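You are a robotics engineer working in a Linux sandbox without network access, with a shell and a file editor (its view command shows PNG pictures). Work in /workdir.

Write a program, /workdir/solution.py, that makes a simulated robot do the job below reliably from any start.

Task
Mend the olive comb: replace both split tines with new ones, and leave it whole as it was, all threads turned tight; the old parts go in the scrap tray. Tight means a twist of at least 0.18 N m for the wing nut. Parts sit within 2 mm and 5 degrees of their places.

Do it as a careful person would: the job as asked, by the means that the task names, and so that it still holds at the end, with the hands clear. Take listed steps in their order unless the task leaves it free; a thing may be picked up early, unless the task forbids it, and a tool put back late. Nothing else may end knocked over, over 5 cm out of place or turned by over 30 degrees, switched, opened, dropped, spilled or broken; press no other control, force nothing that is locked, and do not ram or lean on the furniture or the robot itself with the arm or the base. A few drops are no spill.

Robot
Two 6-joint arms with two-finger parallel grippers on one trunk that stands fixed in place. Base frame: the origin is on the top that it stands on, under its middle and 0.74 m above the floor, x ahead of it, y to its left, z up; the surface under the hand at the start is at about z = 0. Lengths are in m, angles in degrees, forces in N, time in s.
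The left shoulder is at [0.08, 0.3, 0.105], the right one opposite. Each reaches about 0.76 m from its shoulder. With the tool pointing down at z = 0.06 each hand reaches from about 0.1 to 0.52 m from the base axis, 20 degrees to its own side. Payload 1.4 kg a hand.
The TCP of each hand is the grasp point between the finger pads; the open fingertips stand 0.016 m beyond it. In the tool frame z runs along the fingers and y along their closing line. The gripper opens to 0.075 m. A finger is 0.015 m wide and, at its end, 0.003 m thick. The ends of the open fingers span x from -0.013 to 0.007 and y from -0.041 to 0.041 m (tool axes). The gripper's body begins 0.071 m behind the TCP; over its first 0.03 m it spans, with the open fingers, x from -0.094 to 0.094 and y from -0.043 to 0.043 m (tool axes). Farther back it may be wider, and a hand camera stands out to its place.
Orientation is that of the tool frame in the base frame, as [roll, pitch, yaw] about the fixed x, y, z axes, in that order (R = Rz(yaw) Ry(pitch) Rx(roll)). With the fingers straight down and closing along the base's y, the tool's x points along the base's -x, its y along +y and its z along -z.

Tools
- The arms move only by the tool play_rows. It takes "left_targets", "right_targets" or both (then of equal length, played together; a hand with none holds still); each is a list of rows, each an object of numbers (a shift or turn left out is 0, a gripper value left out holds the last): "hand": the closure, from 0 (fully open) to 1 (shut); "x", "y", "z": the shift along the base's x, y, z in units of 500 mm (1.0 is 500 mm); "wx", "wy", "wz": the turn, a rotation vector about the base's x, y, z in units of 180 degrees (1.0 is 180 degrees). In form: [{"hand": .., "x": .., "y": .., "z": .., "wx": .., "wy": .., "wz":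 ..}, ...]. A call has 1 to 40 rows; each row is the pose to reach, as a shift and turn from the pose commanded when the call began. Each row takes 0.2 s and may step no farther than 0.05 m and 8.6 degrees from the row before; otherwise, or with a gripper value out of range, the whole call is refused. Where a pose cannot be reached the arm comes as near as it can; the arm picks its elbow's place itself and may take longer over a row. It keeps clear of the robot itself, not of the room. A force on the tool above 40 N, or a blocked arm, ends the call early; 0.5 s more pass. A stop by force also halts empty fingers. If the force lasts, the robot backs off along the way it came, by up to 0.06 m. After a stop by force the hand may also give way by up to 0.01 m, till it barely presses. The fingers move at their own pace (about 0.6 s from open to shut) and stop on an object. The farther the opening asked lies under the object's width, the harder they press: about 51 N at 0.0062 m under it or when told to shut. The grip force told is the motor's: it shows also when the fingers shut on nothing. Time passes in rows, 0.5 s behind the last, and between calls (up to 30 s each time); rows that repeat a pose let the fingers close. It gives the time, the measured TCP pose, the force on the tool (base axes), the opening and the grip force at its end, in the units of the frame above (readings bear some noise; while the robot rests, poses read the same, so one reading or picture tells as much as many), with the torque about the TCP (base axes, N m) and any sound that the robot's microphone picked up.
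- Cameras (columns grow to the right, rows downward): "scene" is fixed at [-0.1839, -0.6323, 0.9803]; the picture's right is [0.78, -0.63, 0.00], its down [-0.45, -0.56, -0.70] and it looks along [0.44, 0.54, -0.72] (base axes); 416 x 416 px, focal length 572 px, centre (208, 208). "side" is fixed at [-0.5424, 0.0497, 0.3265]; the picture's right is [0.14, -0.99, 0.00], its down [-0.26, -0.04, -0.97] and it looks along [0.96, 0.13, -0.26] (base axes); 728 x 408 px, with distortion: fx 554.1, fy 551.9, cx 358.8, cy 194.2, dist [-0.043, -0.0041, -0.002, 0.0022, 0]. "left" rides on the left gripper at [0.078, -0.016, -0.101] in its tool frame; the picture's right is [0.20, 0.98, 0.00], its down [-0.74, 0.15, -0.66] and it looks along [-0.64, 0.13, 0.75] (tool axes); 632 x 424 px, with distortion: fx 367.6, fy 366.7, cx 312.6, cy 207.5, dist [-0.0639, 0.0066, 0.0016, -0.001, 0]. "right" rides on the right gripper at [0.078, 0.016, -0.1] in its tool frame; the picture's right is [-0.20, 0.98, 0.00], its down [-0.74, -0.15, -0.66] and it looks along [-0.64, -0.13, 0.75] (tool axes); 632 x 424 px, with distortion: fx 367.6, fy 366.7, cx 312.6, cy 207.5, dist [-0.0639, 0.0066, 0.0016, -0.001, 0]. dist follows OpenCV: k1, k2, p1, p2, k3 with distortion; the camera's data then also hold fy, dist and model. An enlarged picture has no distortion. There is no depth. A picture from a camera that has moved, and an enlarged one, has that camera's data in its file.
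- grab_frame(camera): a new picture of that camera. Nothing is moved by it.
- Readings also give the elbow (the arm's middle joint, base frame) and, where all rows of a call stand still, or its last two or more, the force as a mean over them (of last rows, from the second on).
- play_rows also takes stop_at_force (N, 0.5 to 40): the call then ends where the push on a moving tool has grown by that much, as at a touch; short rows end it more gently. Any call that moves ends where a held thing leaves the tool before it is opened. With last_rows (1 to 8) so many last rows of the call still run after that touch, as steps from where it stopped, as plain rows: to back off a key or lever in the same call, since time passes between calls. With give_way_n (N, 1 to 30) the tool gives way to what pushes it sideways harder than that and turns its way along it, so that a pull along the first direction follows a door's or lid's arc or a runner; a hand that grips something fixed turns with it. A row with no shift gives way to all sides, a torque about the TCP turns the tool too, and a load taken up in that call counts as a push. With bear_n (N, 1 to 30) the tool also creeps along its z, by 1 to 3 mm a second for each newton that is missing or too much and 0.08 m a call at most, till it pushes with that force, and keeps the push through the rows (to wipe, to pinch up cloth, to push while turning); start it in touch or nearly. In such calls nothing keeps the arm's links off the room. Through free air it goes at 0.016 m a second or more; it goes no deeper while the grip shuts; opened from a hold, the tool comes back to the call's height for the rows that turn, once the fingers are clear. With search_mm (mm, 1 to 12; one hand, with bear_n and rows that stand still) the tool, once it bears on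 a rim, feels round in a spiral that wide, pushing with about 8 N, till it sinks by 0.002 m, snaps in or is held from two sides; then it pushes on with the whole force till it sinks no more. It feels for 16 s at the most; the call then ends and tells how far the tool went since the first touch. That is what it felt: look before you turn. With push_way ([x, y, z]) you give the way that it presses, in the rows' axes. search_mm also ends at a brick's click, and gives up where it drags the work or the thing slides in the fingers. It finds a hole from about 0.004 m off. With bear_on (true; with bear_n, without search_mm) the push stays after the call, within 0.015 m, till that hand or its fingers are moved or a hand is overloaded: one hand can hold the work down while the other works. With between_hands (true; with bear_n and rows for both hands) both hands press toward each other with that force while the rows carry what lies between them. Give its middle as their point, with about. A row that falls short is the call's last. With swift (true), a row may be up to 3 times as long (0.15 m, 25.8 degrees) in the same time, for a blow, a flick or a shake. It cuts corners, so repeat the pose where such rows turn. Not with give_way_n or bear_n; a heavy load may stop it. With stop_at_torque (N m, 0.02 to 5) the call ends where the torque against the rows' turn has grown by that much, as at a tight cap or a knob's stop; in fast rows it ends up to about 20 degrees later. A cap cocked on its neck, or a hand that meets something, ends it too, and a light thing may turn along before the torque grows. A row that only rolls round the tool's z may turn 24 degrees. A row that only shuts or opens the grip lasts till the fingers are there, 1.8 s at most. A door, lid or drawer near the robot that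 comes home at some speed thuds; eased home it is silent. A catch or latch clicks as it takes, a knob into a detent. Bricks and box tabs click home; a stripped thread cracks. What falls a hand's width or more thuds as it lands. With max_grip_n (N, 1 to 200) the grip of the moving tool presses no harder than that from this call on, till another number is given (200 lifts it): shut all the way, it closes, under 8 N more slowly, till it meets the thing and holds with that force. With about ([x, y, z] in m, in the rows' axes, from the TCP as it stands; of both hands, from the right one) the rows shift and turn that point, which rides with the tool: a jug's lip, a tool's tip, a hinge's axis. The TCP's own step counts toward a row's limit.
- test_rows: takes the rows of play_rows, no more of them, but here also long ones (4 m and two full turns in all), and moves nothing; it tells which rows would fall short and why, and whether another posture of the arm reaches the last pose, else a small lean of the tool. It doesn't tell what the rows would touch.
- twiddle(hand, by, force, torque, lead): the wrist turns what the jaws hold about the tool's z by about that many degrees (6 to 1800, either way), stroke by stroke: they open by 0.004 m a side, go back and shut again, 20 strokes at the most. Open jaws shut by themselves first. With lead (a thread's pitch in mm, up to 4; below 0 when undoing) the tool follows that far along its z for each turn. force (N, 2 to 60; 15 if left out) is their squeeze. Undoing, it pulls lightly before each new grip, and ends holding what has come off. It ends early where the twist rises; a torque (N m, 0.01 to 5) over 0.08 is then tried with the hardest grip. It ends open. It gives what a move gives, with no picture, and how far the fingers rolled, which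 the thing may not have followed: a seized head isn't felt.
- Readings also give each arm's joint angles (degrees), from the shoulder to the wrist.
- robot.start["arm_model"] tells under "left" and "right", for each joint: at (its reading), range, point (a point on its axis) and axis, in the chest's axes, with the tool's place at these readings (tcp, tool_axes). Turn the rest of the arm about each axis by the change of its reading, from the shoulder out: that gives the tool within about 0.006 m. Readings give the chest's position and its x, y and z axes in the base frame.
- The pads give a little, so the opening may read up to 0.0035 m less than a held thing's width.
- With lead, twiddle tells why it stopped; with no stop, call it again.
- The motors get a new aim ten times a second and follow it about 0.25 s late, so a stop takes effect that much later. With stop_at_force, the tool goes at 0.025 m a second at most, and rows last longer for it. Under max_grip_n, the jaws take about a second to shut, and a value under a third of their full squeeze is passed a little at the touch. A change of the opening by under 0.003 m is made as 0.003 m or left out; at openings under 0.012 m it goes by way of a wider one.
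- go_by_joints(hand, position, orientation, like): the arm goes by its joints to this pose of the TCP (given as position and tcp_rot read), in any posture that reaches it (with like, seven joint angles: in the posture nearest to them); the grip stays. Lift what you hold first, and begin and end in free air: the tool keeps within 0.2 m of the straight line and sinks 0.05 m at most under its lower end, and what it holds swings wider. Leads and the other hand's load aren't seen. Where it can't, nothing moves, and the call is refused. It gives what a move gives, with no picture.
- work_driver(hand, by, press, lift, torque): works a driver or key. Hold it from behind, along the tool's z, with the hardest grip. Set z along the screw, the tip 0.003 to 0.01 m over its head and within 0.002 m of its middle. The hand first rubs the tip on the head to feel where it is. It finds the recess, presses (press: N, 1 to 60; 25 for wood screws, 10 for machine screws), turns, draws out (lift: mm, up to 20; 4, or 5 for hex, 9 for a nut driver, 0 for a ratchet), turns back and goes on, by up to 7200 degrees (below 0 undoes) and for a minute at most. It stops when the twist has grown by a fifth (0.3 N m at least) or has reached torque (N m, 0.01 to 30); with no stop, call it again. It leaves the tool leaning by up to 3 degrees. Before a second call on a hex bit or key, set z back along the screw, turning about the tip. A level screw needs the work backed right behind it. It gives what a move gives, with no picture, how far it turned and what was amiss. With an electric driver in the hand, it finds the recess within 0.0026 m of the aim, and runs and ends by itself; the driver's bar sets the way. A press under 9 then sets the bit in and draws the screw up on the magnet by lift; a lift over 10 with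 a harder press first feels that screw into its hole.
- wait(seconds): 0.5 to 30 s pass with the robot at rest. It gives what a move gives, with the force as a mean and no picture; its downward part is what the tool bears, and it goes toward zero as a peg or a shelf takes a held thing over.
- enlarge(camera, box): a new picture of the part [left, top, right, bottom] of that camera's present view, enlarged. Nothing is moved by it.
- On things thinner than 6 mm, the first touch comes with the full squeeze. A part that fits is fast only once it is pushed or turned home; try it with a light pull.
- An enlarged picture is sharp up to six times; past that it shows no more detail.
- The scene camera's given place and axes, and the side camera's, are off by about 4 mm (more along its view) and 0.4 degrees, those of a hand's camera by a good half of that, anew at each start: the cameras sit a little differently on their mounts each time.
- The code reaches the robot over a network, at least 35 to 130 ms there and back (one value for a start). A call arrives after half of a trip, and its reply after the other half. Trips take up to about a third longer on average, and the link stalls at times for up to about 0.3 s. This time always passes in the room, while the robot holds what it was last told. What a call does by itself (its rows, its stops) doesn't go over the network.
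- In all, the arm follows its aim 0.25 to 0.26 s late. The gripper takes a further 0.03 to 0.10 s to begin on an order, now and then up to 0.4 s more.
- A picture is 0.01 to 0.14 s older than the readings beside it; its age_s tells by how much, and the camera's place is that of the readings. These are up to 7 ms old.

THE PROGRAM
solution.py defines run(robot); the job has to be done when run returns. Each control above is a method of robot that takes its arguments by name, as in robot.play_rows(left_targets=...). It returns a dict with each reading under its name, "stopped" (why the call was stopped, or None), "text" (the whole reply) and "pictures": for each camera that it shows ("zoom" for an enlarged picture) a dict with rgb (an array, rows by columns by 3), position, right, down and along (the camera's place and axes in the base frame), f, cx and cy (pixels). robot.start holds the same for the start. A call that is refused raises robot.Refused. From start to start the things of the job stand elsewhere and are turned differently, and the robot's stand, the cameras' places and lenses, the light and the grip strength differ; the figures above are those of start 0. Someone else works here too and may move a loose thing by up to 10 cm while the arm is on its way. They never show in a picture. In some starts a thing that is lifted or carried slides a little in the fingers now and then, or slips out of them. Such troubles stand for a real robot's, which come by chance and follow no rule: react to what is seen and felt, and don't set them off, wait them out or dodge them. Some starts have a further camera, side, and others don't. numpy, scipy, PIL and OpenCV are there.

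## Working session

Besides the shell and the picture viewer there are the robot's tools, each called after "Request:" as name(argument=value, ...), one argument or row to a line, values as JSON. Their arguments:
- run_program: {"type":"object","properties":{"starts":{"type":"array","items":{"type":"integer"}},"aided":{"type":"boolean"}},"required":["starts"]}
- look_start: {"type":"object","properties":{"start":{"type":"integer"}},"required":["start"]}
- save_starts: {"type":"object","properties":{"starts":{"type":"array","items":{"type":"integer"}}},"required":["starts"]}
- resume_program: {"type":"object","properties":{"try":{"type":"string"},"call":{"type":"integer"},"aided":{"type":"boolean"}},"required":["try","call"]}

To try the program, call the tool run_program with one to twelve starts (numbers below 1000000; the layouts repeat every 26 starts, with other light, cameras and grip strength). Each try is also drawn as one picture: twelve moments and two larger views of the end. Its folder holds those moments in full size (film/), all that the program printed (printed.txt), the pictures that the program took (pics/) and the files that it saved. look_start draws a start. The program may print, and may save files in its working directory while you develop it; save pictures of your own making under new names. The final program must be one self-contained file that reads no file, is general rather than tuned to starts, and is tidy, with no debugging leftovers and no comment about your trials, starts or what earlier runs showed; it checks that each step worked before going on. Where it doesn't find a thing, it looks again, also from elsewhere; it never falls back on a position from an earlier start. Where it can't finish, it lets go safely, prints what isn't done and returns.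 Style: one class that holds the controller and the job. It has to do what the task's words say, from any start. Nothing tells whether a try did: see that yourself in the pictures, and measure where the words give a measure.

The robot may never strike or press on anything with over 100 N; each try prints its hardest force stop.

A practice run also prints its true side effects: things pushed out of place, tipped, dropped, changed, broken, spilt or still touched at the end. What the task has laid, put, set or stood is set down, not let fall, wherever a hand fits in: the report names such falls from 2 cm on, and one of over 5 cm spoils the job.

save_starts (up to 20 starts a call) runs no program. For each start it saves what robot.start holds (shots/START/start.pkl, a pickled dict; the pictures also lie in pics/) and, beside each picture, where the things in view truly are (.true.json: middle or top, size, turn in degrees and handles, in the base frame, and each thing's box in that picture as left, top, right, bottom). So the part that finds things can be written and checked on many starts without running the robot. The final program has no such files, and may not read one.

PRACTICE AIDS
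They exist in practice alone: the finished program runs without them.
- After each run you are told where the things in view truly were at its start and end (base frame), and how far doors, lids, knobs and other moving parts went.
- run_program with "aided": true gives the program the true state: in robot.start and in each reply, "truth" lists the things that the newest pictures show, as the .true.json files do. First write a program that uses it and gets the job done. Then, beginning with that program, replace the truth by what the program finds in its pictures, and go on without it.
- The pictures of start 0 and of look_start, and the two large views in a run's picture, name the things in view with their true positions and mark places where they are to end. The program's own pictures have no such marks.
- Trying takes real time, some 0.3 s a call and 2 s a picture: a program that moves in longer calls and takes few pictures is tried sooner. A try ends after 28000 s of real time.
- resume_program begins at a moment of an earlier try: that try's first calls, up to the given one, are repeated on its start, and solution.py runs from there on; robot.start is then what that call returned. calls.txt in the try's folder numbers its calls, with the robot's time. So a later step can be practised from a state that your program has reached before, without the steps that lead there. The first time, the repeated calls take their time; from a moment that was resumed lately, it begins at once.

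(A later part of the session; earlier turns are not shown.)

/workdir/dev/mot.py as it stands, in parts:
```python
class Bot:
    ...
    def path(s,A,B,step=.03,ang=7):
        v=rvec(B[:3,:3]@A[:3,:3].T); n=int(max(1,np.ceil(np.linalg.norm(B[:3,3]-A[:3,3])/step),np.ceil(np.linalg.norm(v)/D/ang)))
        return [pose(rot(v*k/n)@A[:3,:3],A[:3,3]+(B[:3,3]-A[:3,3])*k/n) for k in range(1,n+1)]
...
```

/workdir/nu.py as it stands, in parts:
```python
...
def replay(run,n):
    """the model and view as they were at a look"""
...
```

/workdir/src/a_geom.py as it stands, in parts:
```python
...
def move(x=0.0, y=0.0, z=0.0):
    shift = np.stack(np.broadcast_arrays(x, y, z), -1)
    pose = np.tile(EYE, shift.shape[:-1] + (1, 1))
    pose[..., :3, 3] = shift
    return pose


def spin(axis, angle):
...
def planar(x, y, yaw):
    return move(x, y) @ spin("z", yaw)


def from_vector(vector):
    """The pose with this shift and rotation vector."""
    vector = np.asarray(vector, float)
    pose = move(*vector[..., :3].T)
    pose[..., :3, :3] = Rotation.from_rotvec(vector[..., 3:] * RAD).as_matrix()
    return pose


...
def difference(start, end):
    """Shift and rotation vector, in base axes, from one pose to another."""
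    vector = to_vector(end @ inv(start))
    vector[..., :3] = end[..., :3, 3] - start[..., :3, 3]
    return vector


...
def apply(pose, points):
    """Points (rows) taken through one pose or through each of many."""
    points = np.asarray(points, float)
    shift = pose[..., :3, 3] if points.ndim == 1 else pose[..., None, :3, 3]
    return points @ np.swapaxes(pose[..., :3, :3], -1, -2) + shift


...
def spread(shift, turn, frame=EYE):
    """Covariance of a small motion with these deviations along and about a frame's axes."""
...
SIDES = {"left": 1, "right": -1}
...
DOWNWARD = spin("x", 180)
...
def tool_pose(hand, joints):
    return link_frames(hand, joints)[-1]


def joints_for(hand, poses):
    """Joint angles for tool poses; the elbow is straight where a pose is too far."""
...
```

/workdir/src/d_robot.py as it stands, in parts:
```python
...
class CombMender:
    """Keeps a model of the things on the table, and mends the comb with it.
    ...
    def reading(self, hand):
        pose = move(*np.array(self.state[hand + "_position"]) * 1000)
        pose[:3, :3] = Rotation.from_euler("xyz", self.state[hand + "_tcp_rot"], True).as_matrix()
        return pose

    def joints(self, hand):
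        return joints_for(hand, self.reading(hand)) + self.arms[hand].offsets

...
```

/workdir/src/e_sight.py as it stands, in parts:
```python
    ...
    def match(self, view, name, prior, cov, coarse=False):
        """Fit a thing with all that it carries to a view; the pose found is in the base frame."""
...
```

View /workdir/runs/032_start71/film.png

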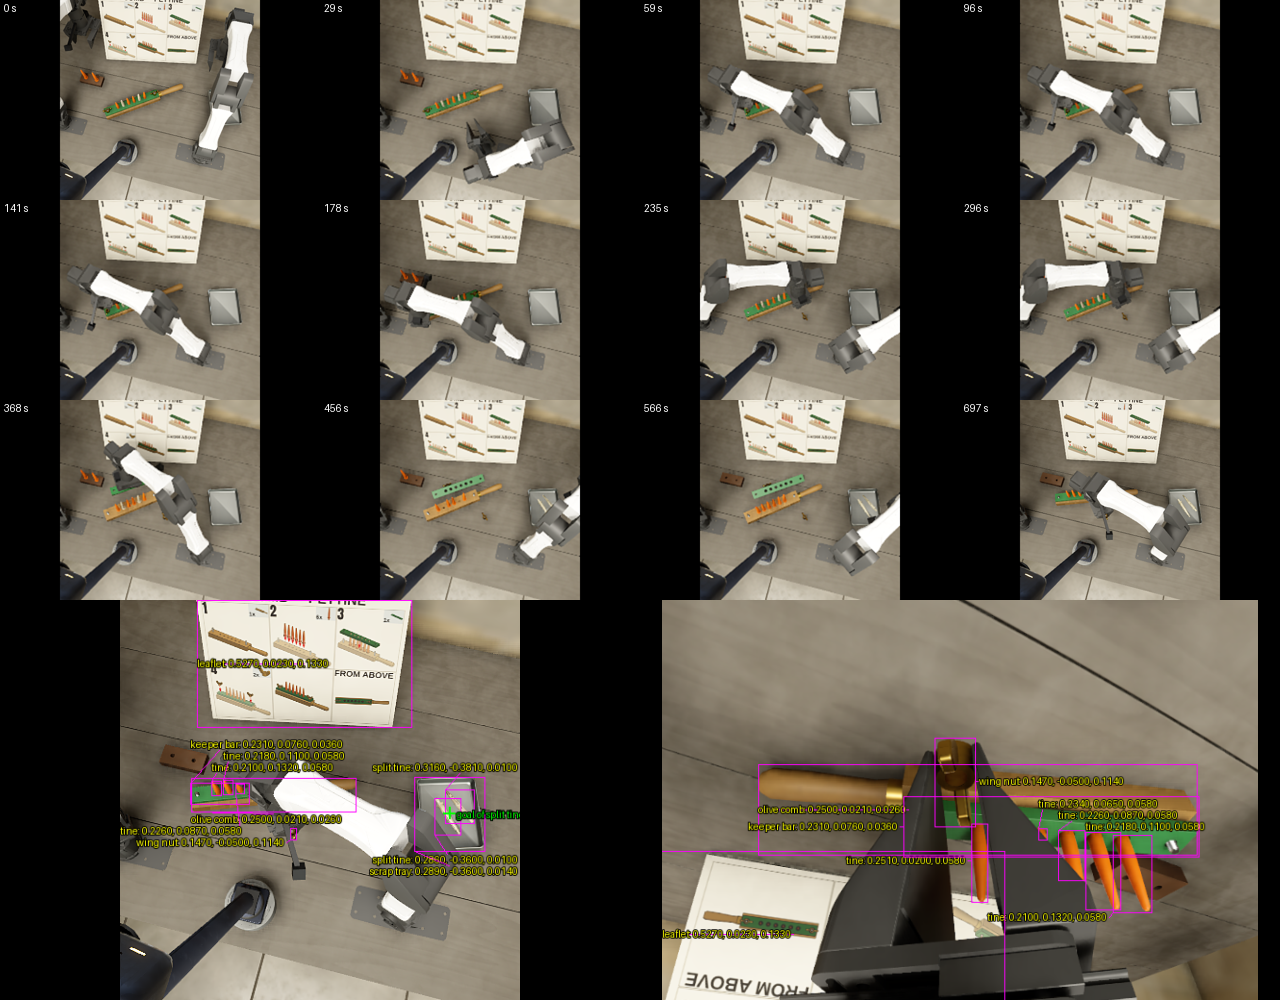

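```bash
cd /workdir && cat trk.py; python3 trk.py 032_start71 "olive comb" | cut -c1-120 | head -70; python3 - <<'E'
import pickle,numpy as np
for n,k,a,r in pickle.load(open('/workdir/runs/032_start71/calls.pkl','rb')):
    if k=='play_rows' and (9<=n<=27 or 472<=n<=509):
        h='left' if 'left_targets' in a else 'right'
        print(n,h,len(a[h+'_targets']),np.round(np.array(r[h+'_position'])*1e3),np.round(r[h+'_joint angles'])[[0,1,3,4,5,6]],r[h+'_ft_force'],r[h+'_ft_torque'])
E
```

```text
"""trk.py RUN name : true place of a thing over the calls"""
import pickle,sys,glob,numpy as np
for d in sorted(glob.glob(f'/workdir/runs/{sys.argv[1]}*')):
    last=None; ln=0; o=[]
    for n,k,a,r in pickle.load(open(d+'/calls.pkl','rb')):
        t=r.get('truth') or []
        if isinstance(t,dict): t=t.get('things',[])
        for x in t:
            if x['name']==sys.argv[2] and 'centre' in x:
                p=np.r_[np.array(x['centre'])*1000,x['yaw']]
                if last is None or np.abs(p-last).max()>float(sys.argv[3] if len(sys.argv)>3 else 2): o.append(f'{ln}-{n}:{p.round().astype(int).tolist()}'); last=p
                ln=n
    print(d[-11:],*o)
032_start71 0-1:[240, -16, 26, -55] 149-150:[237, -16, 26, -53] 282-283:[228, -21, 32, -53] 295-296:[236, -15, 26, -53] 
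11 left 2 [394. 321. 108.] [-3. 25. 78. 79. 90. -3.] [-1.2, -1.1, -0.3] [0.02, -0.01, 0.03]
12 left 9 [222. 438. 175.] [-40. -16. 106.  75.  90.  -0.] [2.1, 0.8, 2.8] [-0.01, 0.02, 0.02]
14 right 12 [ 220. -164.  150.] [-14. -20. 155.  63.  16.  86.] [1.8, -2.4, 1.0] [-0.08, 0.02, 0.06]
17 right 8 [272. -69. 178.] [ 15.  15. 109.  76.  25.  57.] [-3.1, -0.1, -1.4] [0.07, 0.0, -0.06]
20 right 22 [108. -86. 164.] [126. -14. 137.  70. 151. -59.] [2.9, -0.3, -0.5] [-0.05, 0.0, -0.02]
23 right 7 [126. -66. 163.] [ 119.  -27.  155.   32.  162. -108.] [-0.1, 0.4, -0.1] [-0.02, 0.07, 0.04]
26 right 4 [108. -78. 126.] [127. -11. 155.  44. 164. -88.] [1.6, 0.2, 1.0] [-0.04, 0.04, 0.0]
472 left 14 [221. 428. 173.] [-40. -16. 106.  76.  90.   6.] [1.1, -0.6, 1.8] [-0.03, 0.01, 0.06]
473 right 12 [ 171. -102.   65.] [ 59.  -9. 126.  53.  92.  15.] [0.3, 1.5, 1.0] [-0.01, 0.02, -0.01]
475 right 2 [ 170. -102.   65.] [ 59.  -9. 126.  53.  91.  14.] [-0.7, -2.2, -1.9] [0.05, -0.01, 0.0]
477 right 2 [ 170. -102.   65.] [ 59.  -9. 126.  53.  91.  14.] [-0.3, -0.8, -0.3] [0.02, -0.04, -0.05]
479 right 2 [ 171. -103.   66.] [ 59.  -9. 126.  53.  91.  14.] [-1.9, -1.6, -2.0] [0.02, 0.02, 0.02]
481 right 2 [ 171. -103.   65.] [ 59.  -9. 126.  53.  91.  14.] [-2.3, -2.8, -2.1] [-0.01, 0.0, 0.0]
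483 right 1 [ 171. -103.   65.] [ 59.  -9. 126.  53.  91.  14.] [-0.4, -0.7, -0.3] [0.01, 0.03, 0.04]
484 right 7 [ 168. -108.  129.] [ 59. -10. 112.  69.  91.  14.] [0.5, -1.1, -1.1] [0.07, 0.02, 0.03]
485 right 3 [ 172. -101.   65.] [ 59.  -8. 125.  53.  91.  14.] [0.3, 0.4, 2.4] [-0.04, 0.03, -0.03]
487 right 3 [172. -98.  21.] [ 59.  -5. 132.  42.  91.  14.] [0.3, 1.5, 7.4] [-0.06, 0.1, -0.04]
488 right 1 [172. -99.  21.] [ 59.  -5. 132.  42.  91.  14.] [-0.7, 0.4, 0.7] [-0.05, 0.02, -0.03]
489 right 1 [ 173. -100.   22.] [ 59.  -5. 133.  42.  91.  14.] [1.8, 2.9, -0.1] [-0.02, -0.01, -0.01]
490 right 1 [ 172. -100.   22.] [ 59.  -5. 133.  42.  91.  14.] [-0.4, 0.6, -1.5] [0.02, 0.03, -0.01]
491 right 1 [ 172. -100.   23.] [ 59.  -5. 133.  42.  91.  14.] [0.8, 0.1, -1.3] [0.01, -0.03, 0.01]
492 right 1 [ 172. -100.   23.] [ 59.  -5. 133.  42.  91.  14.] [-0.9, -1.2, 0.7] [-0.01, 0.02, -0.02]
493 right 5 [ 172. -102.   61.] [ 59.  -8. 126.  52.  91.  14.] [-1.0, 0.1, -2.4] [0.05, -0.02, -0.01]
494 right 1 [ 172. -102.   61.] [ 59.  -8. 126.  52.  91.  14.] [0.6, 0.1, -2.2] [0.06, -0.01, 0.01]
495 right 12 [172. 114.  96.] [  79.   31.   71.   75.   87. -102.] [-1.3, -6.0, -1.4] [0.01, 0.02, -0.03]
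498 right 2 [173. 123.  90.] [ 79.  34.  68.  75.  85. -96.] [-2.1, -7.4, -0.4] [0.04, -0.04, -0.03]
501 right 2 [175. 130.  88.] [ 79.  36.  65.  76.  85. -95.] [-2.1, -8.5, -3.0] [0.02, -0.01, 0.0]
504 right 2 [177. 139.  89.] [ 78.  38.  61.  77.  84. -93.] [-1.9, -8.6, -2.3] [0.02, -0.04, -0.01]
507 right 2 [180. 149.  89.] [ 78.  42.  55.  80.  84. -92.] [0.6, 1.6, 0.4] [-0.1, -0.02, 0.01]
```

```bash
cd /workdir && python3 trk.py 032_start71 "keeper bar" | cut -c1-900; python3 - <<'E'
import pickle,numpy as np
for n,k,a,r in pickle.load(open('/workdir/runs/032_start71/calls.pkl','rb')):
    if k=='play_rows' and (276<=n<=300):
        h='left' if 'left_targets' in a else 'right'
        print(n,h,len(a[h+'_targets']),np.round(np.array(r[h+'_position'])*1e3),np.round(r[h+'_joint angles'])[[0,1,3,4,5,6]],r[h+'_ft_force'],r[h+'_ft_torque'])
E
ls runs/032_start71/k | grep jpg | tr '\n' ' ' | grep -oE "0(28[0-9]|49[5-9]|50[0-9]).jpg" | tr '\n' ' '; cat mont.py
```

```text
032_start71 0-1:[206, 31, 36, -55] 88-89:[203, 31, 39, -53] 90-91:[203, 31, 36, -54] 98-99:[203, 30, 39, -53] 100-101:[203, 30, 36, -53] 200-201:[200, 31, 36, -53] 219-220:[200, 30, 117, -53] 221-222:[294, 28, 55, -55] 226-227:[297, 29, 18, -56] 228-229:[294, 28, 12, -55] 434-435:[284, 25, 6, -55] 449-450:[283, 26, 45, -55] 451-452:[190, 22, 113, -56] 454-455:[232, 72, 149, 29] 456-457:[217, 20, 119, -57] 459-460:[216, 21, 87, -57] 462-463:[215, 22, 48, -57] 463-464:[215, 22, 41, -57] 464-465:[215, 22, 36, -57] 494-495:[225, 46, 37, -64] 497-498:[227, 54, 37, -66] 500-501:[228, 60, 37, -67] 503-504:[229, 68, 37, -69] 506-507:[231, 77, 37, -70]
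276 left 1 [274. 218.  82.] [ 19.  -7. 120.  59.  93.  24.] [0.7, -0.6, 1.4] [-0.01, 0.04, 0.03]
277 left 1 [274. 218.  82.] [ 19.  -7. 120.  59.  93.  24.] [1.0, 0.5, 0.4] [-0.02, 0.01, 0.0]
278 left 1 [274. 218.  82.] [ 19.  -7. 120.  59.  93.  24.] [0.6, 0.3, 0.9] [-0.04, 0.02, -0.01]
279 left 1 [274. 218.  82.] [ 19.  -7. 120.  59.  93.  24.] [-1.7, 0.4, -1.8] [-0.02, 0.0, -0.04]
280 left 1 [274. 218.  82.] [ 19.  -7. 120.  59.  93.  24.] [-0.8, -0.8, 0.5] [-0.03, -0.06, -0.02]
281 left 5 [274. 219. 124.] [ 19.  -8. 111.  69.  93.  24.] [0.0, 1.1, -2.1] [0.0, 0.0, 0.0]
282 left 1 [274. 219. 124.] [ 19.  -8. 111.  69.  93.  24.] [0.4, 0.5, -1.3] [-0.01, 0.01, 0.0]
283 left 10 [197.  27. 128.] [ 66.  11.  91.  79.  81. -69.] [-0.9, 3.8, -2.3] [0.01, -0.05, 0.06]
287 left 1 [196.  27. 128.] [ 66.  11.  91.  79.  81. -69.] [0.3, 1.3, 0.0] [0.08, -0.1, 0.0]
296 left 13 [244. 400. 174.] [-30. -15. 106.  76.  90.   6.] [0.0, -0.1, -1.0] [0.02, 0.0, -0.03]
297 right 5 [ 234. -445.  185.] [-40. -17. 105.  72.  91.   4.] [2.0, -1.7, 2.5] [0.03, 0.0, 0.03]
300 left 13 [210.  15. 131.] [ 64.  13.  88.  78.  79. -72.] [-1.6, 3.9, -2.8] [-0.01, -0.01, 0.03]
0284.jpg 0285.jpg 0286.jpg 0288.jpg 0289.jpg 0496.jpg 0497.jpg 0499.jpg 0500.jpg 0502.jpg 0503.jpg 0505.jpg 0506.jpg 0508.jpg 0509.jpg import sys,cv2,numpy as np
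def mont(files,out,cols=3,w=None,labels=None):
    ims=[cv2.imread(f) if isinstance(f,str) else f for f in files]
    if w: ims=[cv2.resize(i,(w,int(i.shape[0]*w/i.shape[1])),interpolation=cv2.INTER_AREA if i.shape[1]>w else cv2.INTER_CUBIC) for i in ims]
    H=max(i.shape[0] for i in ims);W=max(i.shape[1] for i in ims)
    rows=(len(ims)+cols-1)//cols
    M=np.zeros((rows*H,cols*W,3),np.uint8)
    for k,i in enumerate(ims):
        i=i.copy()
        if labels: cv2.putText(i,str(labels[k]),(3,14),0,0.5,(0,255,255),1)
        M[k//cols*H:k//cols*H+i.shape[0],k%cols*W:k%cols*W+i.shape[1]]=i
    cv2.imwrite(out,M)
if __name__=='__main__':
    out,cols,w=sys.argv[1],int(sys.argv[2]),int(sys.argv[3])
    mont(sys.argv[4:],out,cols,w or None,[f[-28:] for f in sys.argv[4:]])
```

```bash
cd /workdir && mkdir -p v && k=runs/032_start71/k && python3 mont.py v/a.png 3 440 $k/0284.jpg $k/0285.jpg $k/0286.jpg $k/0496.jpg $k/0497.jpg $k/0506.jpg; cat nu.py | head -40
```

```text
import pickle,json,time,sys
exec(''.join(open('/workdir/src/%s.py'%f).read() for f in('a_geom','b_shapes','c_vision','d_robot','e_sight','f_job')))
from mont import mont
np.set_printoptions(precision=2,suppress=True,linewidth=200)
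def paint(view,scale=1):
    im=cv2.resize(np.clip(view.image[...,::-1],0,255).astype(np.uint8),None,fx=scale,fy=scale)
    for P,w in getattr(view,'marks',[]):
        for p,t in zip(((P+.5)*scale-.5)*16,w): cv2.circle(im,(int(p[0]),int(p[1])),14,(255,255,0) if t>.4 else (255,0,255),-1,cv2.LINE_AA,4)
    return im
def wire(im,view,solids,T,col=(0,0,255),scale=1):
    for s in solids:
        for a,b in zip(s.starts,s.ends): cv2.line(im,*[tuple((project(view,apply(inv(view.pose)@T,p))*scale).astype(int).tolist()) for p in(a,b)],col,1,cv2.LINE_AA)
def truth(s):
    t=json.load(open(f'/workdir/shots/{s}/pics/000_scene.true.json'))['things']; o={}
    P=lambda x:planar(x['centre'][0]*1000,x['centre'][1]*1000,x['yaw'])
    for x in t:
        if 'centre' in x:
            k={'keeper bar':'comb','scrap tray':'tray','leaflet':'leaflet'}.get(x['name'])
            if k: o[k]=P(x)
    o['block']=flatten(np.mean([P(x) for x in t if x['name']=='tine' and abs(x['centre'][2]-.054)<.002],0)); return o
def offline(s):
    m=CombMender(Record(start=pickle.load(open(f'/workdir/shots/{s}/start.pkl','rb')))); m.note=lambda *a:None
    for k,T in truth(s).items(): m.things[k].place=T
    return m
import glob
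def replay(run,n):
    """the model and view as they were at a look"""
    d,=glob.glob(f'/workdir/runs/{run}'); k=pickle.load(open(f'{d}/k/{n:04d}.pkl','rb')); s=int(d.split('start')[-1])
    m=CombMender(Record(start=pickle.load(open(f'/workdir/shots/{s%26}/start.pkl','rb')))); m.note=lambda *a:None; m.keep=lambda v:None
    for a,b in k['things'].items(): m.things[a].__dict__.update(b.__dict__)
    m.arms,m.state=k['arms'],k['state']; cam=k['camera']; m.truth=k['truth']
    pic=dict(k['pic'],rgb=cv2.imdecode(k['pic']['rgb'],1)); m.robot.enlarge=lambda **a:{'pictures':{'zoom':pic}}; m.whites[cam]=k['white']
    return m,m.look(cam)
```

View /workdir/v/a.png

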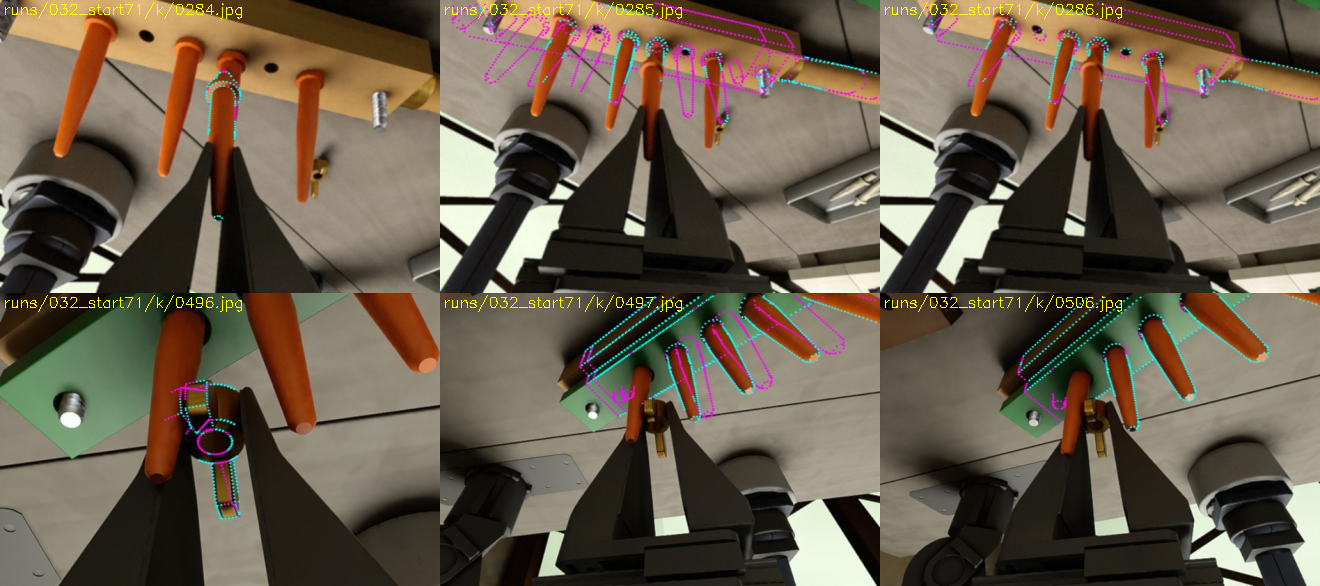

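```bash
cd /workdir && cat > ce.py <<'E'
from nu import *
import os,re
def truths(d):
    out={}; last=None
    for n,k,a,r in pickle.load(open(d+'/calls.pkl','rb')):
        t=r.get('truth') or []
        if isinstance(t,dict): t=t.get('things',[])
        c=[x for x in t if x['name']=='olive comb']
        out[n]=planar(c[0]['centre'][0]*1e3,c[0]['centre'][1]*1e3,c[0]['yaw'])@move(-58) if c else None
    return out
for d in sorted(glob.glob('/workdir/runs/'+sys.argv[1])):
    T=truths(d); log=open(d+'/log.txt').read()
    good={int(m[1]):m[2] for m in re.finditer(r'^(\d+) \d+ match (left|right) comb q 0\.[6-9]',log,re.M)}
    ks=sorted(int(f[:4]) for f in os.listdir(d+'/k') if re.match(r'\d+\.pkl',f)); E={'left':[],'right':[]}
    for a,b in zip(ks,ks[1:]):
        if a in good and T.get(a) is not None:
            ka=pickle.load(open(f'{d}/k/{a:04d}.pkl','rb')); h=good[a]
            if not ka['arms'][h].calibrated: continue
            kb=pickle.load(open(f'{d}/k/{b:04d}.pkl','rb')); P=kb['things']['comb'].place
            p=apply(inv(T[a]),np.array(ka['state'][h+'_position'])*1e3); p=np.array([np.clip(p[0],-105,105),0,80])
            E[h].append(np.r_[apply(P,p)-apply(T[a],p),a])
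    for h,e in E.items():
        if e: e=np.array(e); print(d[-11:],h,len(e),'median',np.median(e[:,:3],0).round(1),'5%',np.quantile(e[:,:3],.05,0).round(1),'95%',np.quantile(e[:,:3],.95,0).round(1))
E
python3 ce.py '032*'; python3 ce.py '028*'
```

```text
032_start52 left 98 median [11.5  3.6  0.5] 5% [10.1  1.9 -0.4] 95% [12.9  5.2  1. ]
032_start54 left 19 median [ 8.3  4.  -3.1] 5% [ 6.6 -0.7 -3.5] 95% [10.3  4.9 -2.9]
032_start54 right 3 median [13.3  3.4 -1.8] 5% [12.   3.1 -1.8] 95% [13.8  5.6 -1.3]
032_start55 left 95 median [-0.4  3.3  0.3] 5% [-1.5  2.3 -0.3] 95% [1.5 5.8 1.1]
032_start60 left 111 median [ 9.  -3.4  1.6] 5% [ 7.7 -4.9  0.9] 95% [10.1 -1.9  2.4]
032_start61 left 99 median [ 1.  -0.2 -0.2] 5% [-0.2 -2.  -1.1] 95% [2.2 1.6 0.4]
032_start62 left 112 median [11.5 -4.6  0.4] 5% [10.  -7.  -0.5] 95% [12.5 -2.6  1. ]
032_start64 left 104 median [-3.7  0.6 -0.4] 5% [-4.9 -1.2 -1.1] 95% [-2.7  2.4  0.4]
032_start71 left 49 median [6.3 4.2 1.1] 5% [5.5 3.1 0.4] 95% [7.7 4.7 3. ]
032_start71 right 28 median [-24.6   4.2  -3.2] 5% [-27.3 -16.9  -4.9] 95% [-13.3   6.   -2. ]
028_start27 left 61 median [6.5 0.5 1.7] 5% [ 5.6 -1.   0.4] 95% [7.5 1.8 3.8]
028_start27 right 24 median [-2.6  5.4  0.4] 5% [-3.7  4.5  0. ] 95% [-1.3  7.6  0.6]
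028_start31 left 64 median [-0.2 -0.   1.5] 5% [-2.8 -1.4 -0. ] 95% [3.4 3.5 2. ]
028_start32 right 96 median [ 0.4 -4.6  1.7] 5% [-0.7 -6.2  0.8] 95% [ 2.4 -2.8  2.5]
028_start33 left 88 median [15.  -2.9 -0.2] 5% [13.9 -4.5 -0.9] 95% [16.8 -1.3  0.8]
028_start40 left 97 median [-5.9 -0.1 -2.8] 5% [-7.7 -2.2 -4.5] 95% [-4.2  1.4 -0.9]
028_start40 right 2 median [ 0.2 -0.9  3.1] 5% [-1.1 -1.   3. ] 95% [ 1.5 -0.8  3.1]
028_start42 right 96 median [16.7 -5.6  2.1] 5% [15.5 -7.   0.2] 95% [19.3 -3.8  5.1]
028_start47 left 71 median [-3.6 -4.  -2.7] 5% [-6.9 -6.  -3.3] 95% [-1.7 -0.6  0. ]
```

```bash
cd /workdir
cat > gv.py <<'E'
from nu import *
import os,re
exec(open('ce.py').read().split('for d in sorted')[0])
OUT={}
for d in sorted(glob.glob('/workdir/runs/032*')+glob.glob('/workdir/runs/028*')):
    T=truths(d); log=open(d+'/log.txt').read(); run=d.split('/')[-1]
    good={int(m[1]):m[2] for m in re.finditer(r'^(\d+) \d+ match (left|right) comb q 0\.[6-9]',log,re.M)}
    ks=sorted(int(f[:4]) for f in os.listdir(d+'/k') if re.match(r'\d+\.pkl',f)); seenq=[]
    for a,b in zip(ks,ks[1:]):
        if a in good and T.get(a) is not None:
            h=good[a]; ka=pickle.load(open(f'{d}/k/{a:04d}.pkl','rb')); q=np.array(ka['state'][h+'_joint angles'])
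            if any(np.abs(q-p).max()<8 for p in seenq): continue
            m,view=replay(run,a); P=pickle.load(open(f'{d}/k/{b:04d}.pkl','rb'))['things']['comb'].place
            f=m.match(view,'comb',P,spread(10,5))
            if f.quality>.6 and f.count>200:
                seenq.append(q); OUT.setdefault((run,h),[]).append(dict(n=a,read=m.reading(h),q=joints_for(h,m.reading(h)),seen=f.seen,cov=f.cov,true=T[a],mount=m.arms[h].mount,given=m.arms[h].given_mount,cal=m.arms[h].calibrated,offsets=m.arms[h].offsets))
    print(run,[(k[1],len(v)) for k,v in OUT.items() if k[0]==run],flush=True)
pickle.dump(OUT,open('views.pkl','wb'))
E
time python3 gv.py
```

```text
028_start27 [('left', 17), ('right', 12)]
028_start31 [('left', 21)]
028_start32 [('right', 25)]
028_start33 [('left', 22)]
028_start37 [('left', 5)]
028_start40 [('left', 23), ('right', 7)]
028_start42 [('right', 27)]
028_start47 [('left', 16)]
032_start52 [('left', 29)]
032_start54 [('left', 8), ('right', 8)]
032_start55 [('left', 28)]
032_start60 [('left', 25)]
032_start61 [('left', 28)]
032_start62 [('left', 29)]
032_start64 [('left', 28)]
032_start71 [('right', 13), ('left', 15)]
real	0m44.699s
user	0m44.394s
sys	0m0.444s
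```

```bash
cd /workdir && cat > gm.py <<'E'
from nu import *
D=pickle.load(open('views.pkl','rb'))
def tools(h,q,x,model):
    d=x[:6]; T=tool_pose(h,q+d); e=x[12:]
    if model=='joints': return T
    if model=='joints+base': return move(*e[:3])@T
    if model=='joints+turnbase':
        B=move(60,300*SIDES[h]); return B@from_vector(e[:6])@inv(B)@T
    if model=='joints+tool': return T@from_vector(e[:6])
    if model=='rotonly':
        T[:,:3,3]=tool_pose(h,q)[:,:3,3]+e[:3]; return T
    if model=='tool': return tool_pose(h,q)@from_vector(e[:6])
def solve(h,V,model):
    q,seen,true=(np.array([v[k] for v in V]) for k in('q','seen','true')); mount=V[-1]['mount']
    def errs(x):
        est=tools(h,q,x,model)@mount@from_vector(x[6:12])@seen
        at=np.array([move(np.clip(apply(inv(v['true']),v['read'][:3,3])[0],-105,105),0,50) for v in V])
        return difference(true@at,est@at)
    def f(x): return np.r_[(errs(x)/[1,1,1,.3,.3,.4]).ravel(),x[:6]/4,x[6:12]/[.7,.7,1.2,.25,.25,.25],x[12:]/[30,30,30,5,5,5]]
    s=least_squares(f,np.zeros(18),loss='soft_l1',f_scale=2); return s.x,errs(s.x)
if __name__=='__main__':
  for (run,h),V in D.items():
    if len(V)<12: continue
    print(run,h,len(V))
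    for model in sys.argv[1:]:
        x,e=solve(h,V,model); print('   %-16s'%model,'rms',np.sqrt((e**2).mean(0)).round(1),'d',x[:6].round(1),'e',x[12:].round(1))
E
python3 gm.py joints joints+base rotonly tool | head -48
```

```text
028_start27 left 17
   joints           rms [1.1 1.3 2.8 0.6 0.4 0.5] d [-0.5 -0.9  1.2 -1.6  0.3 -0.3] e [0. 0. 0. 0. 0. 0.]
   joints+base      rms [0.6 1.  1.4 0.5 0.3 0.4] d [ 0.2  0.2  0.3 -1.9  0.4  0.3] e [-7.6 -0.7  2.6  0.   0.   0. ]
   rotonly          rms [1.7 1.2 1.8 0.5 0.2 0.4] d [ 0.2 -0.5 -0.5 -0.5  0.5  0.2] e [-1.9 -2.2 -1.   0.   0.   0. ]
   tool             rms [1.8 2.6 1.7 0.6 1.4 0.5] d [0. 0. 0. 0. 0. 0.] e [ 0.4 -1.1 -0.4  0.6 -0.8  0.4]
028_start27 right 12
   joints           rms [1.5 1.1 2.6 0.5 0.5 0.3] d [-1.  -0.8  2.  -1.6  2.2  3. ] e [0. 0. 0. 0. 0. 0.]
   joints+base      rms [0.9 0.8 1.9 0.4 0.4 0.2] d [-1.4  0.2  0.2 -0.8  1.9  2.8] e [-6.7 -4.  -1.6  0.   0.   0. ]
   rotonly          rms [2.1 2.1 3.5 0.4 0.3 0.3] d [-1.2 -0.2 -0.2 -0.2  1.8  3.1] e [-1.9 -4.5 -2.7  0.   0.   0. ]
   tool             rms [3.4 4.  3.6 1.2 0.8 0.9] d [0. 0. 0. 0. 0. 0.] e [ 3.5  1.8  0.2 -0.9  1.   3.5]
028_start31 left 21
   joints           rms [0.9 1.2 1.1 0.7 0.5 0.5] d [ 0.5  0.3 -0.2  0.7  0.2 -1.9] e [0. 0. 0. 0. 0. 0.]
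   joints+base      rms [0.7 0.9 1.2 0.7 0.5 0.4] d [-0.   0.2 -0.7  1.2  0.2 -2.3] e [ 1.1  2.7 -2.4  0.   0.   0. ]
   rotonly          rms [0.8 1.1 1.3 0.6 0.5 0.4] d [ 0.3  0.3  0.3  0.3  0.3 -2.1] e [-0.3  3.7  0.6  0.   0.   0. ]
   tool             rms [1.7 3.7 1.4 0.7 0.8 0.3] d [0. 0. 0. 0. 0. 0.] e [ 0.3 -1.7 -0.1 -0.3  0.2 -2.2]
028_start32 right 25
   joints           rms [0.8 1.  1.3 0.4 0.4 0.3] d [ 0.6  0.4 -0.6  0.7 -2.3  0.9] e [0. 0. 0. 0. 0. 0.]
   joints+base      rms [0.8 1.  1.2 0.4 0.3 0.3] d [ 0.5  0.3  0.2  0.  -2.3  0.8] e [0.5 1.1 3.1 0.  0.  0. ]
   rotonly          rms [1.2 1.9 1.8 0.4 0.4 0.3] d [ 0.6  0.2  0.2  0.2 -2.5  0.9] e [ 2.  -1.3 -0.9  0.   0.   0. ]
   tool             rms [3.2 4.5 2.4 2.2 1.1 0.5] d [0. 0. 0. 0. 0. 0.] e [-1.3 -0.9  2.1  0.9 -1.1  0.5]
028_start33 left 22
   joints           rms [3.6 4.2 4.4 0.4 0.6 0.4] d [ 1.1 -2.9  4.1 -4.7 -0.6 -3.2] e [0. 0. 0. 0. 0. 0.]
   joints+base      rms [0.9 0.9 1.8 0.4 0.3 0.4] d [ 0.3 -0.5 -0.  -3.5 -0.5 -3.7] e [-15.5   2.4  -0.2   0.    0.    0. ]
   rotonly          rms [2.1 4.4 3.  0.4 0.3 0.4] d [ 0.5 -1.3 -1.3 -1.3 -0.3 -3.7] e [-2.9  2.  -6.2  0.   0.   0. ]
   tool             rms [3.1 7.1 3.3 1.8 3.2 0.9] d [0. 0. 0. 0. 0. 0.] e [-2.9 -1.7 -1.8  1.  -2.3 -3.3]
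028_start40 left 23
   joints           rms [1.4 2.3 2.  0.5 0.4 0.4] d [ 0.6  0.   0.8  0.2  0.5 -0.4] e [0. 0. 0. 0. 0. 0.]
   joints+base      rms [1.1 1.1 2.  0.5 0.4 0.4] d [ 0.1 -0.6  2.2 -0.2  0.5 -0.8] e [ 5.7 -0.2  1.2  0.   0.   0. ]
   rotonly          rms [1.  2.  1.8 0.5 0.4 0.4] d [ 0.2  0.5  0.5  0.5  0.6 -0.8] e [ 0.6  6.1 -2.9  0.   0.   0. ]
   tool             rms [1.5 7.3 2.3 1.3 0.8 0.6] d [0. 0. 0. 0. 0. 0.] e [ 1.7 -2.3  4.1  0.3  0.8 -0.4]
028_start42 right 27
   joints           rms [3.8 5.1 4.2 0.7 0.9 0.8] d [ 2.  -2.4  3.2 -5.5 -0.6  0.7] e [0. 0. 0. 0. 0. 0.]
   joints+base      rms [0.8 0.8 1.8 0.5 0.4 0.3] d [ 0.1 -0.3  0.7 -5.1 -1.  -0.9] e [-19.3   2.2   4.2   0.    0.    0. ]
   rotonly          rms [3.4 3.7 4.4 0.5 0.4 0.3] d [ 0.2 -1.6 -1.6 -1.6 -1.  -0.8] e [-6.1 12.3 -6.1  0.   0.   0. ]
   tool             rms [ 5.8 13.9  4.1  2.5  3.9  1. ] d [0. 0. 0. 0. 0. 0.] e [ 1.6  0.1 -2.4 -1.4 -2.1 -0.9]
028_start47 left 16
   joints           rms [1.6 2.2 1.9 0.6 0.6 0.4] d [ 0.5  0.4 -0.3  0.5 -1.  -4.1] e [0. 0. 0. 0. 0. 0.]
   joints+base      rms [0.7 0.6 2.2 0.5 0.6 0.4] d [ 0.2 -0.7  0.3  1.  -1.1 -4.4] e [ 4.9  3.5 -3.5  0.   0.   0. ]
   rotonly          rms [1.5 2.1 1.9 0.6 0.5 0.4] d [ 0.3  0.2  0.2  0.2 -1.3 -4.4] e [ 0.5  1.1 -0.3  0.   0.   0. ]
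   tool             rms [2.1 2.5 1.9 1.2 0.8 0.4] d [0. 0. 0. 0. 0. 0.] e [ 1.5 -4.5  2.9  0.4  0.6 -4.5]
032_start52 left 29
   joints           rms [2.3 2.1 4.7 0.5 0.6 0.3] d [-0.1 -2.   3.  -3.7  1.1 -0.7] e [0. 0. 0. 0. 0. 0.]
   joints+base      rms [0.9 0.9 1.9 0.4 0.4 0.3] d [-0.1 -0.2  0.8 -3.7  1.3 -0.7] e [-11.8  -2.1   4.5   0.    0.    0. ]
   rotonly          rms [2.2 2.9 2.7 0.4 0.4 0.3] d [-0.7 -1.1 -1.1 -1.1  1.4 -1.3] e [-0.8  0.4 -4.4  0.   0.   0. ]
   tool             rms [3.  4.2 2.8 2.1 2.3 0.7] d [0. 0. 0. 0. 0. 0.] e [-1.7  0.7 -1.   0.2 -2.8 -0.4]
032_start55 left 28
   joints           rms [0.8 0.8 2.1 0.5 0.4 0.3] d [-0.5 -0.1  0.1 -0.2  1.8 -1.3] e [0. 0. 0. 0. 0. 0.]
   joints+base      rms [0.8 0.8 2.1 0.5 0.4 0.3] d [-0.2 -0.1  0.3 -0.3  1.8 -1.2] e [-0.3 -1.4  0.7  0.   0.   0. ]
```

```bash
cd /workdir && cat > gm2.py <<'E'
from gm import *
R=[]
for (run,h),V in D.items():
    if len(V)<8: continue
    x,e=solve(h,V,'joints+base'); s=int(run.split('start')[-1])
    st=pickle.load(open(f'/workdir/shots/{s%26}/start.pkl','rb')); m=CombMender(Record(start=st)); q0=m.joints(h)
    d=(tool_pose(h,q0+x[:6])-tool_pose(h,q0))[:3,3]
    print(run,h,len(V),'rms',np.sqrt((e**2).mean(0))[:3].round(1),'d',x[:6].round(1),'e',x[12:15].round(1),'left over',(x[12:15]+d).round(1),'q0',q0.round())
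    R.append((h,x))
for r,z,yaw in [(250,100,0),(250,150,0),(330,120,0),(400,100,0),(330,50,0),(330,120,20),(330,120,-20),(330,200,0)]:
    out=[]
    for h,x in R:
        q0=joints_for(h,move(60,300*SIDES[h])@spin('z',-yaw*SIDES[h])@move(r,0,z)@spin('z',180)@DOWNWARD)
        out.append(x[12:15]+(tool_pose(h,q0+x[:6])-tool_pose(h,q0))[:3,3])
    print(r,z,yaw,np.mean(out,0).round(1),np.std(out,0).round(1))
print('offset sd',np.std([x[:6] for h,x in R],0), 'mean',np.mean([x[:6] for h,x in R],0))
E
python3 gm2.py
```

```text
028_start27 left 17 rms [0.6 1.  1.4] d [ 0.2  0.2  0.3 -1.9  0.4  0.3] e [-7.6 -0.7  2.6] left over [-0.9  1.8 -1.1] q0 [-1. 25. 76. 80. -0. -0.]
028_start27 right 12 rms [0.9 0.8 1.9] d [-1.4  0.2  0.2 -0.8  1.9  2.8] e [-6.7 -4.  -1.6] left over [-3.6 -4.5 -3.9] q0 [ 0. 26. 74. 82.  0.  0.]
028_start31 left 21 rms [0.7 0.9 1.2] d [-0.   0.2 -0.7  1.2  0.2 -2.3] e [ 1.1  2.7 -2.4] left over [-1.2  1.3 -0. ] q0 [-1. 25. 76. 80. -0. -1.]
028_start32 right 25 rms [0.8 1.  1.2] d [ 0.5  0.3  0.2  0.  -2.3  0.8] e [0.5 1.1 3.1] left over [-0.3 -2.2  0.9] q0 [ 0. 26. 74. 82.  0.  1.]
028_start33 left 22 rms [0.9 0.9 1.8] d [ 0.3 -0.5 -0.  -3.5 -0.5 -3.7] e [-15.5   2.4  -0.2] left over [-0.8 -0.3  0.3] q0 [-1. 25. 75. 81. -0. -0.]
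028_start40 left 23 rms [1.1 1.1 2. ] d [ 0.1 -0.6  2.2 -0.2  0.5 -0.8] e [ 5.7 -0.2  1.2] left over [-1.3  2.4 -3.7] q0 [-12.  25.  74.  82.  -0. -12.]
028_start42 right 27 rms [0.8 0.8 1.8] d [ 0.1 -0.3  0.7 -5.1 -1.  -0.9] e [-19.3   2.2   4.2] left over [-0.4 -0.4  0.2] q0 [ 0. 26. 72. 83.  0.  1.]
028_start47 left 16 rms [0.7 0.6 2.2] d [ 0.2 -0.7  0.3  1.  -1.1 -4.4] e [ 4.9  3.5 -3.5] left over [ 4.2 -6.2 -1.3] q0 [62. 21. 80. 78.  0. 62.]
032_start52 left 29 rms [0.9 0.9 1.9] d [-0.1 -0.2  0.8 -3.7  1.3 -0.7] e [-11.8  -2.1   4.5] left over [ 0.6  0.4 -0.4] q0 [-1. 25. 75. 81. -0. -1.]
032_start54 left 8 rms [1.  0.4 1.6] d [ 0.2  0.7  0.1 -2.7  0.9  1.2] e [-10.6  -1.7   3.9] left over [ 0.5  2.9 -2.3] q0 [-0. 25. 74. 82. -0. -1.]
032_start54 right 8 rms [1.7 0.9 1.4] d [-1.  -0.1 -0.1 -3.5  1.4 -0.4] e [-16.6   1.8  -0.4] left over [-1.6 -0.4 -1.7] q0 [ 0. 26. 72. 83.  0.  1.]
032_start55 left 28 rms [0.8 0.8 2.1] d [-0.2 -0.1  0.3 -0.3  1.8 -1.2] e [-0.3 -1.4  0.7] left over [-0.2  1.4 -0.2] q0 [-0. 26. 73. 82. -0. -1.]
032_start60 left 25 rms [0.9 1.3 1.8] d [ 0.2 -0.2  0.7 -2.7 -0.4 -2.1] e [-9.1  2.6  3.1] left over [-0.4  0.8 -0.4] q0 [-1. 25. 76. 80. -1. -0.]
032_start61 left 28 rms [0.8 0.9 2.3] d [ 0.3  0.3 -1.   0.4 -0.9  4.4] e [-2.8 -1.  -1.4] left over [-0.6  1.5  0.5] q0 [-1. 26. 73. 83. -0. -1.]
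032_start62 left 29 rms [0.7 1.1 1.3] d [ 0.4  0.1 -0.4 -2.5 -1.4 -1.1] e [-12.6   2.5   0.9] left over [-0.4 -0.1 -0. ] q0 [-0. 25. 75. 82. -1. -0.]
032_start64 left 28 rms [0.5 1.2 1.5] d [-0.1 -0.1  0.2  0.7  0.2 -0. ] e [ 3.1 -0.1 -0.6] left over [ 1.5 -3.  -0.4] q0 [62. 22. 81. 77. -0. 62.]
032_start71 right 13 rms [5.5 5.8 2. ] d [-0.8  1.2 -0.1  5.   0.5 -4.1] e [17.9  1.4 -4.5] left over [-1.8 -4.9 -5.3] q0 [ 1. 25. 74. 82.  0.  1.]
032_start71 left 15 rms [0.7 0.4 0.8] d [ 0.5  0.4  0.6 -2.5  0.5  6. ] e [-9.1 -4.9  4.7] left over [-0.9  4.3 -1.7] q0 [-0. 25. 78. 79. -0. -1.]
250 100 0 [-1.   0.1 -0.8] [1.1 1.9 1.5]
250 150 0 [-0.8  0.1 -0.9] [1.  1.9 1.5]
330 120 0 [-0.8  0.1 -0.9] [1.  2.2 1.7]
400 100 0 [-0.8  0.  -1. ] [1.  2.6 2. ]
330 50 0 [-1.2  0.1 -0.9] [1.3 2.2 1.7]
330 120 20 [-0.6 -0.7 -0.9] [1.5 3.9 1.7]
330 120 -20 [-1.6  0.9 -0.9] [1.4 4.1 1.7]
330 200 0 [-0.4  0.1 -0.8] [1.2 2.2 1.7]
offset sd [0.5  0.44 0.65 2.35 1.13 2.66] mean [-0.04  0.04  0.23 -1.18  0.11 -0.34]
```

```bash
cd /workdir
cat > /tmp/d1.py <<'E'
import sys; sys.path.insert(0,'/workdir')
from nu import *
for n in (474,476,482,486):
    m,v=replay('032_start71',n); h='right'; a=m.arms[h]
    print(n,'aim-read',difference(m.reading(h),a.aim).round(1),'dq',(joints_for(h,a.aim)-joints_for(h,m.reading(h))).round(2),'lead',a.lead)
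E
cd /workdir && python3 /tmp/d1.py; grep -n "def best_of" -A6 src/c_vision.py; grep -aE "^(51[0-9]|52[0-9]) " runs/032_start71/log.txt | cut -c1-110 | head -8; python3 - <<'E'
import pickle,numpy as np
for n,k,a,r in pickle.load(open('/workdir/runs/032_start71/calls.pkl','rb')):
    if k=='play_rows' and (510<=n<=524):
        h='left' if 'left_targets' in a else 'right'
        print(n,h,len(a[h+'_targets']),np.round(np.array(r[h+'_position'])*1e3),np.round(r[h+'_joint angles'])[[0,1,3,4,5,6]],r[h+'_ft_force'])
E
```

```text
474 aim-read [ 0.6  1.4  6.8  0.8 -1.   0.3] dq [ 0.41 -1.15 -0.62  0.55 -0.52  0.04] lead [ 0.3 -0.3  0.3 -0.3 -0.3  0.3]
476 aim-read [ 1.   3.4  8.2  0.7 -0.5  0.2] dq [ 0.27 -0.41 -1.54  1.12 -0.08  0.02] lead [ 0.13 -0.3  -0.3   0.3   0.3  -0.3 ]
482 aim-read [ 1.5  3.7  7.6  0.8 -1.   0.1] dq [ 0.49 -0.59 -1.27  0.7  -0.52  0.32] lead [ 0.3 -0.3 -0.3  0.3 -0.3  0.3]
486 aim-read [ 0.1  0.7  3.7  0.2 -0.6  0.4] dq [ 0.4  -0.53 -0.42  0.44 -0.44 -0.04] lead [ 0.3  0.3  0.3 -0.3 -0.3  0.2]
195:def best_of(matches):
196-    """Of rival matches, the one that the picture bears out most."""
197-    return max(matches, key=lambda found: (found.good, (found.quality - 0.4) * found.count ** 0.4))
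198-
199-
200-def colour_maps(view, blur):
201-    """For each material, how much every pixel looks like it."""
510 682 closed on first nut 16.0
511 683 TROUBLE RuntimeError: no room to turn the first nut ['insist', 'fit_nut', 'start_thread', 'prepare_str
512 684 closed on first nut 16.0
513 685 put first nut lean 0 cost 1.0
515 688 match right first nut q 0.62 n 171 [-0.1  0.  -0.3  0.  -0.6 -0.2] False
517 689 match right first nut q 0.62 n 171 [-0.1  0.  -0.1 -0.  -0.1 -0. ] False
519 690 match right first nut q 0.60 n 174 [0.1 0.  0.1 0.2 0.1 0. ] False
519 690 match right first nut q 0.60 n 174 [ 0.1  0.   0.1  0.2  0.1 -0. ] True
510 right 1 [180. 149.  89.] [ 78.  42.  55.  80.  84. -92.] [-1.0, -2.0, 1.0]
511 right 3 [179. 144.  91.] [ 78.  42.  54.  81.  85. -91.] [-2.2, -4.0, -2.3]
512 right 1 [179. 144.  91.] [ 79.  42.  54.  81.  85. -91.] [-1.4, -1.5, -1.3]
513 right 2 [178. 141.  86.] [ 79.  42.  56.  80.  85. -90.] [0.1, 0.2, -1.0]
514 right 12 [131. -24.  63.] [ 72.   3. 115.  53.  94.  38.] [0.1, 3.9, 0.7]
516 right 2 [130. -24.  64.] [ 73.   3. 115.  53.  94.  38.] [0.9, -0.5, -1.4]
518 right 2 [130. -23.  64.] [ 73.   3. 115.  52.  94.  38.] [0.9, 1.0, -0.4]
520 right 2 [130. -23.  65.] [ 73.   2. 115.  52.  94.  38.] [-0.1, 1.6, -0.5]
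522 right 2 [129. -23.  65.] [ 73.   2. 115.  52.  95.  38.] [0.9, 2.3, -0.5]
524 right 1 [129. -23.  65.] [ 73.   2. 115.  52.  94.  38.] [1.2, -0.2, -0.4]
```

```bash
cd /workdir && cat > sag.py <<'E'
from nu import *
import os,re
for d in sorted(glob.glob('/workdir/runs/'+sys.argv[1])):
    E={}
    for f in sorted(os.listdir(d+'/k')):
        if not re.match(r'\d+\.pkl',f): continue
        k=pickle.load(open(f'{d}/k/{f}','rb')); h=k['camera']
        if h not in SIDES or not k['arms'][h].aim_known: continue
        s=k['state']; R=move(*np.array(s[h+'_position'])*1e3); R[:3,:3]=Rotation.from_euler('xyz',s[h+'_tcp_rot'],True).as_matrix(); a=k['arms'][h]
        B=SHOULDERS[h] if 'SHOULDERS' in globals() else h
        dq=joints_for(B,a.aim)-joints_for(B,R); E.setdefault(h,[]).append(np.r_[dq-a.lead,dq*np.sign(a.lead)])
    for h,e in E.items():
        e=np.array(e); print(d[-11:],h[0],len(e),'bias',np.median(e[:,:6],0).round(2),'sd',(np.diff(np.quantile(e[:,:6],[.16,.84],0),axis=0)[0]/2).round(2))
E
python3 sag.py '032*'; python3 sag.py '028*'
```

```text
032_start52 l 144 bias [-0.14 -0.08 -0.06 -0.16 -0.06 -0.18] sd [0.13 0.37 0.28 0.24 0.17 0.17]
032_start54 l 30 bias [-0.06  0.11  0.03  0.01 -0.03 -0.  ] sd [0.14 0.27 0.4  0.4  0.21 0.21]
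032_start54 r 13 bias [-0.05  0.11 -0.12 -0.01  0.09  0.04] sd [0.1  0.24 0.34 0.7  0.22 0.23]
032_start55 l 136 bias [-0.08  0.03 -0.14 -0.14 -0.01 -0.04] sd [0.18 0.29 0.33 0.26 0.17 0.19]
032_start60 l 165 bias [-0.04 -0.12  0.04 -0.16 -0.01 -0.02] sd [0.16 0.32 0.4  0.3  0.15 0.2 ]
032_start61 l 143 bias [ 0.01 -0.07 -0.03 -0.12 -0.1  -0.02] sd [0.15 0.28 0.4  0.29 0.17 0.18]
032_start62 l 158 bias [-0.   -0.05 -0.28  0.25 -0.01  0.  ] sd [0.19 0.32 0.36 0.29 0.16 0.18]
032_start64 l 146 bias [ 0.05 -0.12 -0.09  0.01 -0.01  0.05] sd [0.16 0.33 0.38 0.29 0.16 0.21]
032_start71 r 67 bias [ 0.03 -0.16 -0.27  0.33 -0.05 -0.08] sd [0.21 0.51 0.64 0.46 0.31 0.56]
032_start71 l 99 bias [ 0.04 -0.06 -0.   -0.01 -0.09 -0.  ] sd [0.15 0.26 0.28 0.38 0.21 0.19]
028_start27 l 91 bias [ 0.02  0.02 -0.12 -0.02 -0.04 -0.01] sd [0.13 0.2  0.2  0.23 0.15 0.19]
028_start27 r 48 bias [-0.04  0.05  0.01 -0.11  0.06  0.02] sd [0.16 0.26 0.29 0.31 0.14 0.18]
028_start31 l 173 bias [-0.02  0.09  0.02 -0.24  0.2  -0.03] sd [0.19 2.5  2.69 2.57 1.96 0.21]
028_start31 r 1 bias [ 0.12 -0.12 -0.27  0.39  0.32  0.31] sd [0. 0. 0. 0. 0. 0.]
028_start32 r 144 bias [-0.01 -0.18  0.08 -0.2   0.02  0.06] sd [0.16 0.39 0.29 0.28 0.12 0.2 ]
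028_start33 l 128 bias [ 0.1  -0.17 -0.02  0.06 -0.05  0.06] sd [0.17 0.25 0.25 0.22 0.15 0.18]
028_start37 r 10 bias [ 0.24  0.08 -0.29  0.4  -0.39  0.33] sd [0.   0.04 0.   0.   0.   0.  ]
028_start37 l 16 bias [-0.1   0.13  0.25 -0.05  0.07 -0.03] sd [0.26 0.36 0.4  0.41 0.25 0.51]
028_start40 l 136 bias [-0.02 -0.   -0.32  0.06  0.03 -0.01] sd [0.15 0.28 0.29 0.26 0.15 0.18]
028_start40 r 21 bias [-0.    0.52 -0.06 -0.18 -0.02  0.08] sd [0.23 0.45 0.27 0.41 0.2  0.42]
028_start42 r 144 bias [-0.07 -0.02 -0.16 -0.    0.1  -0.08] sd [0.17 0.28 0.25 0.2  0.19 0.2 ]
028_start47 l 129 bias [-0.11  0.02 -0.05 -0.01  0.   -0.  ] sd [0.25 0.22 0.26 0.23 0.23 0.25]
```

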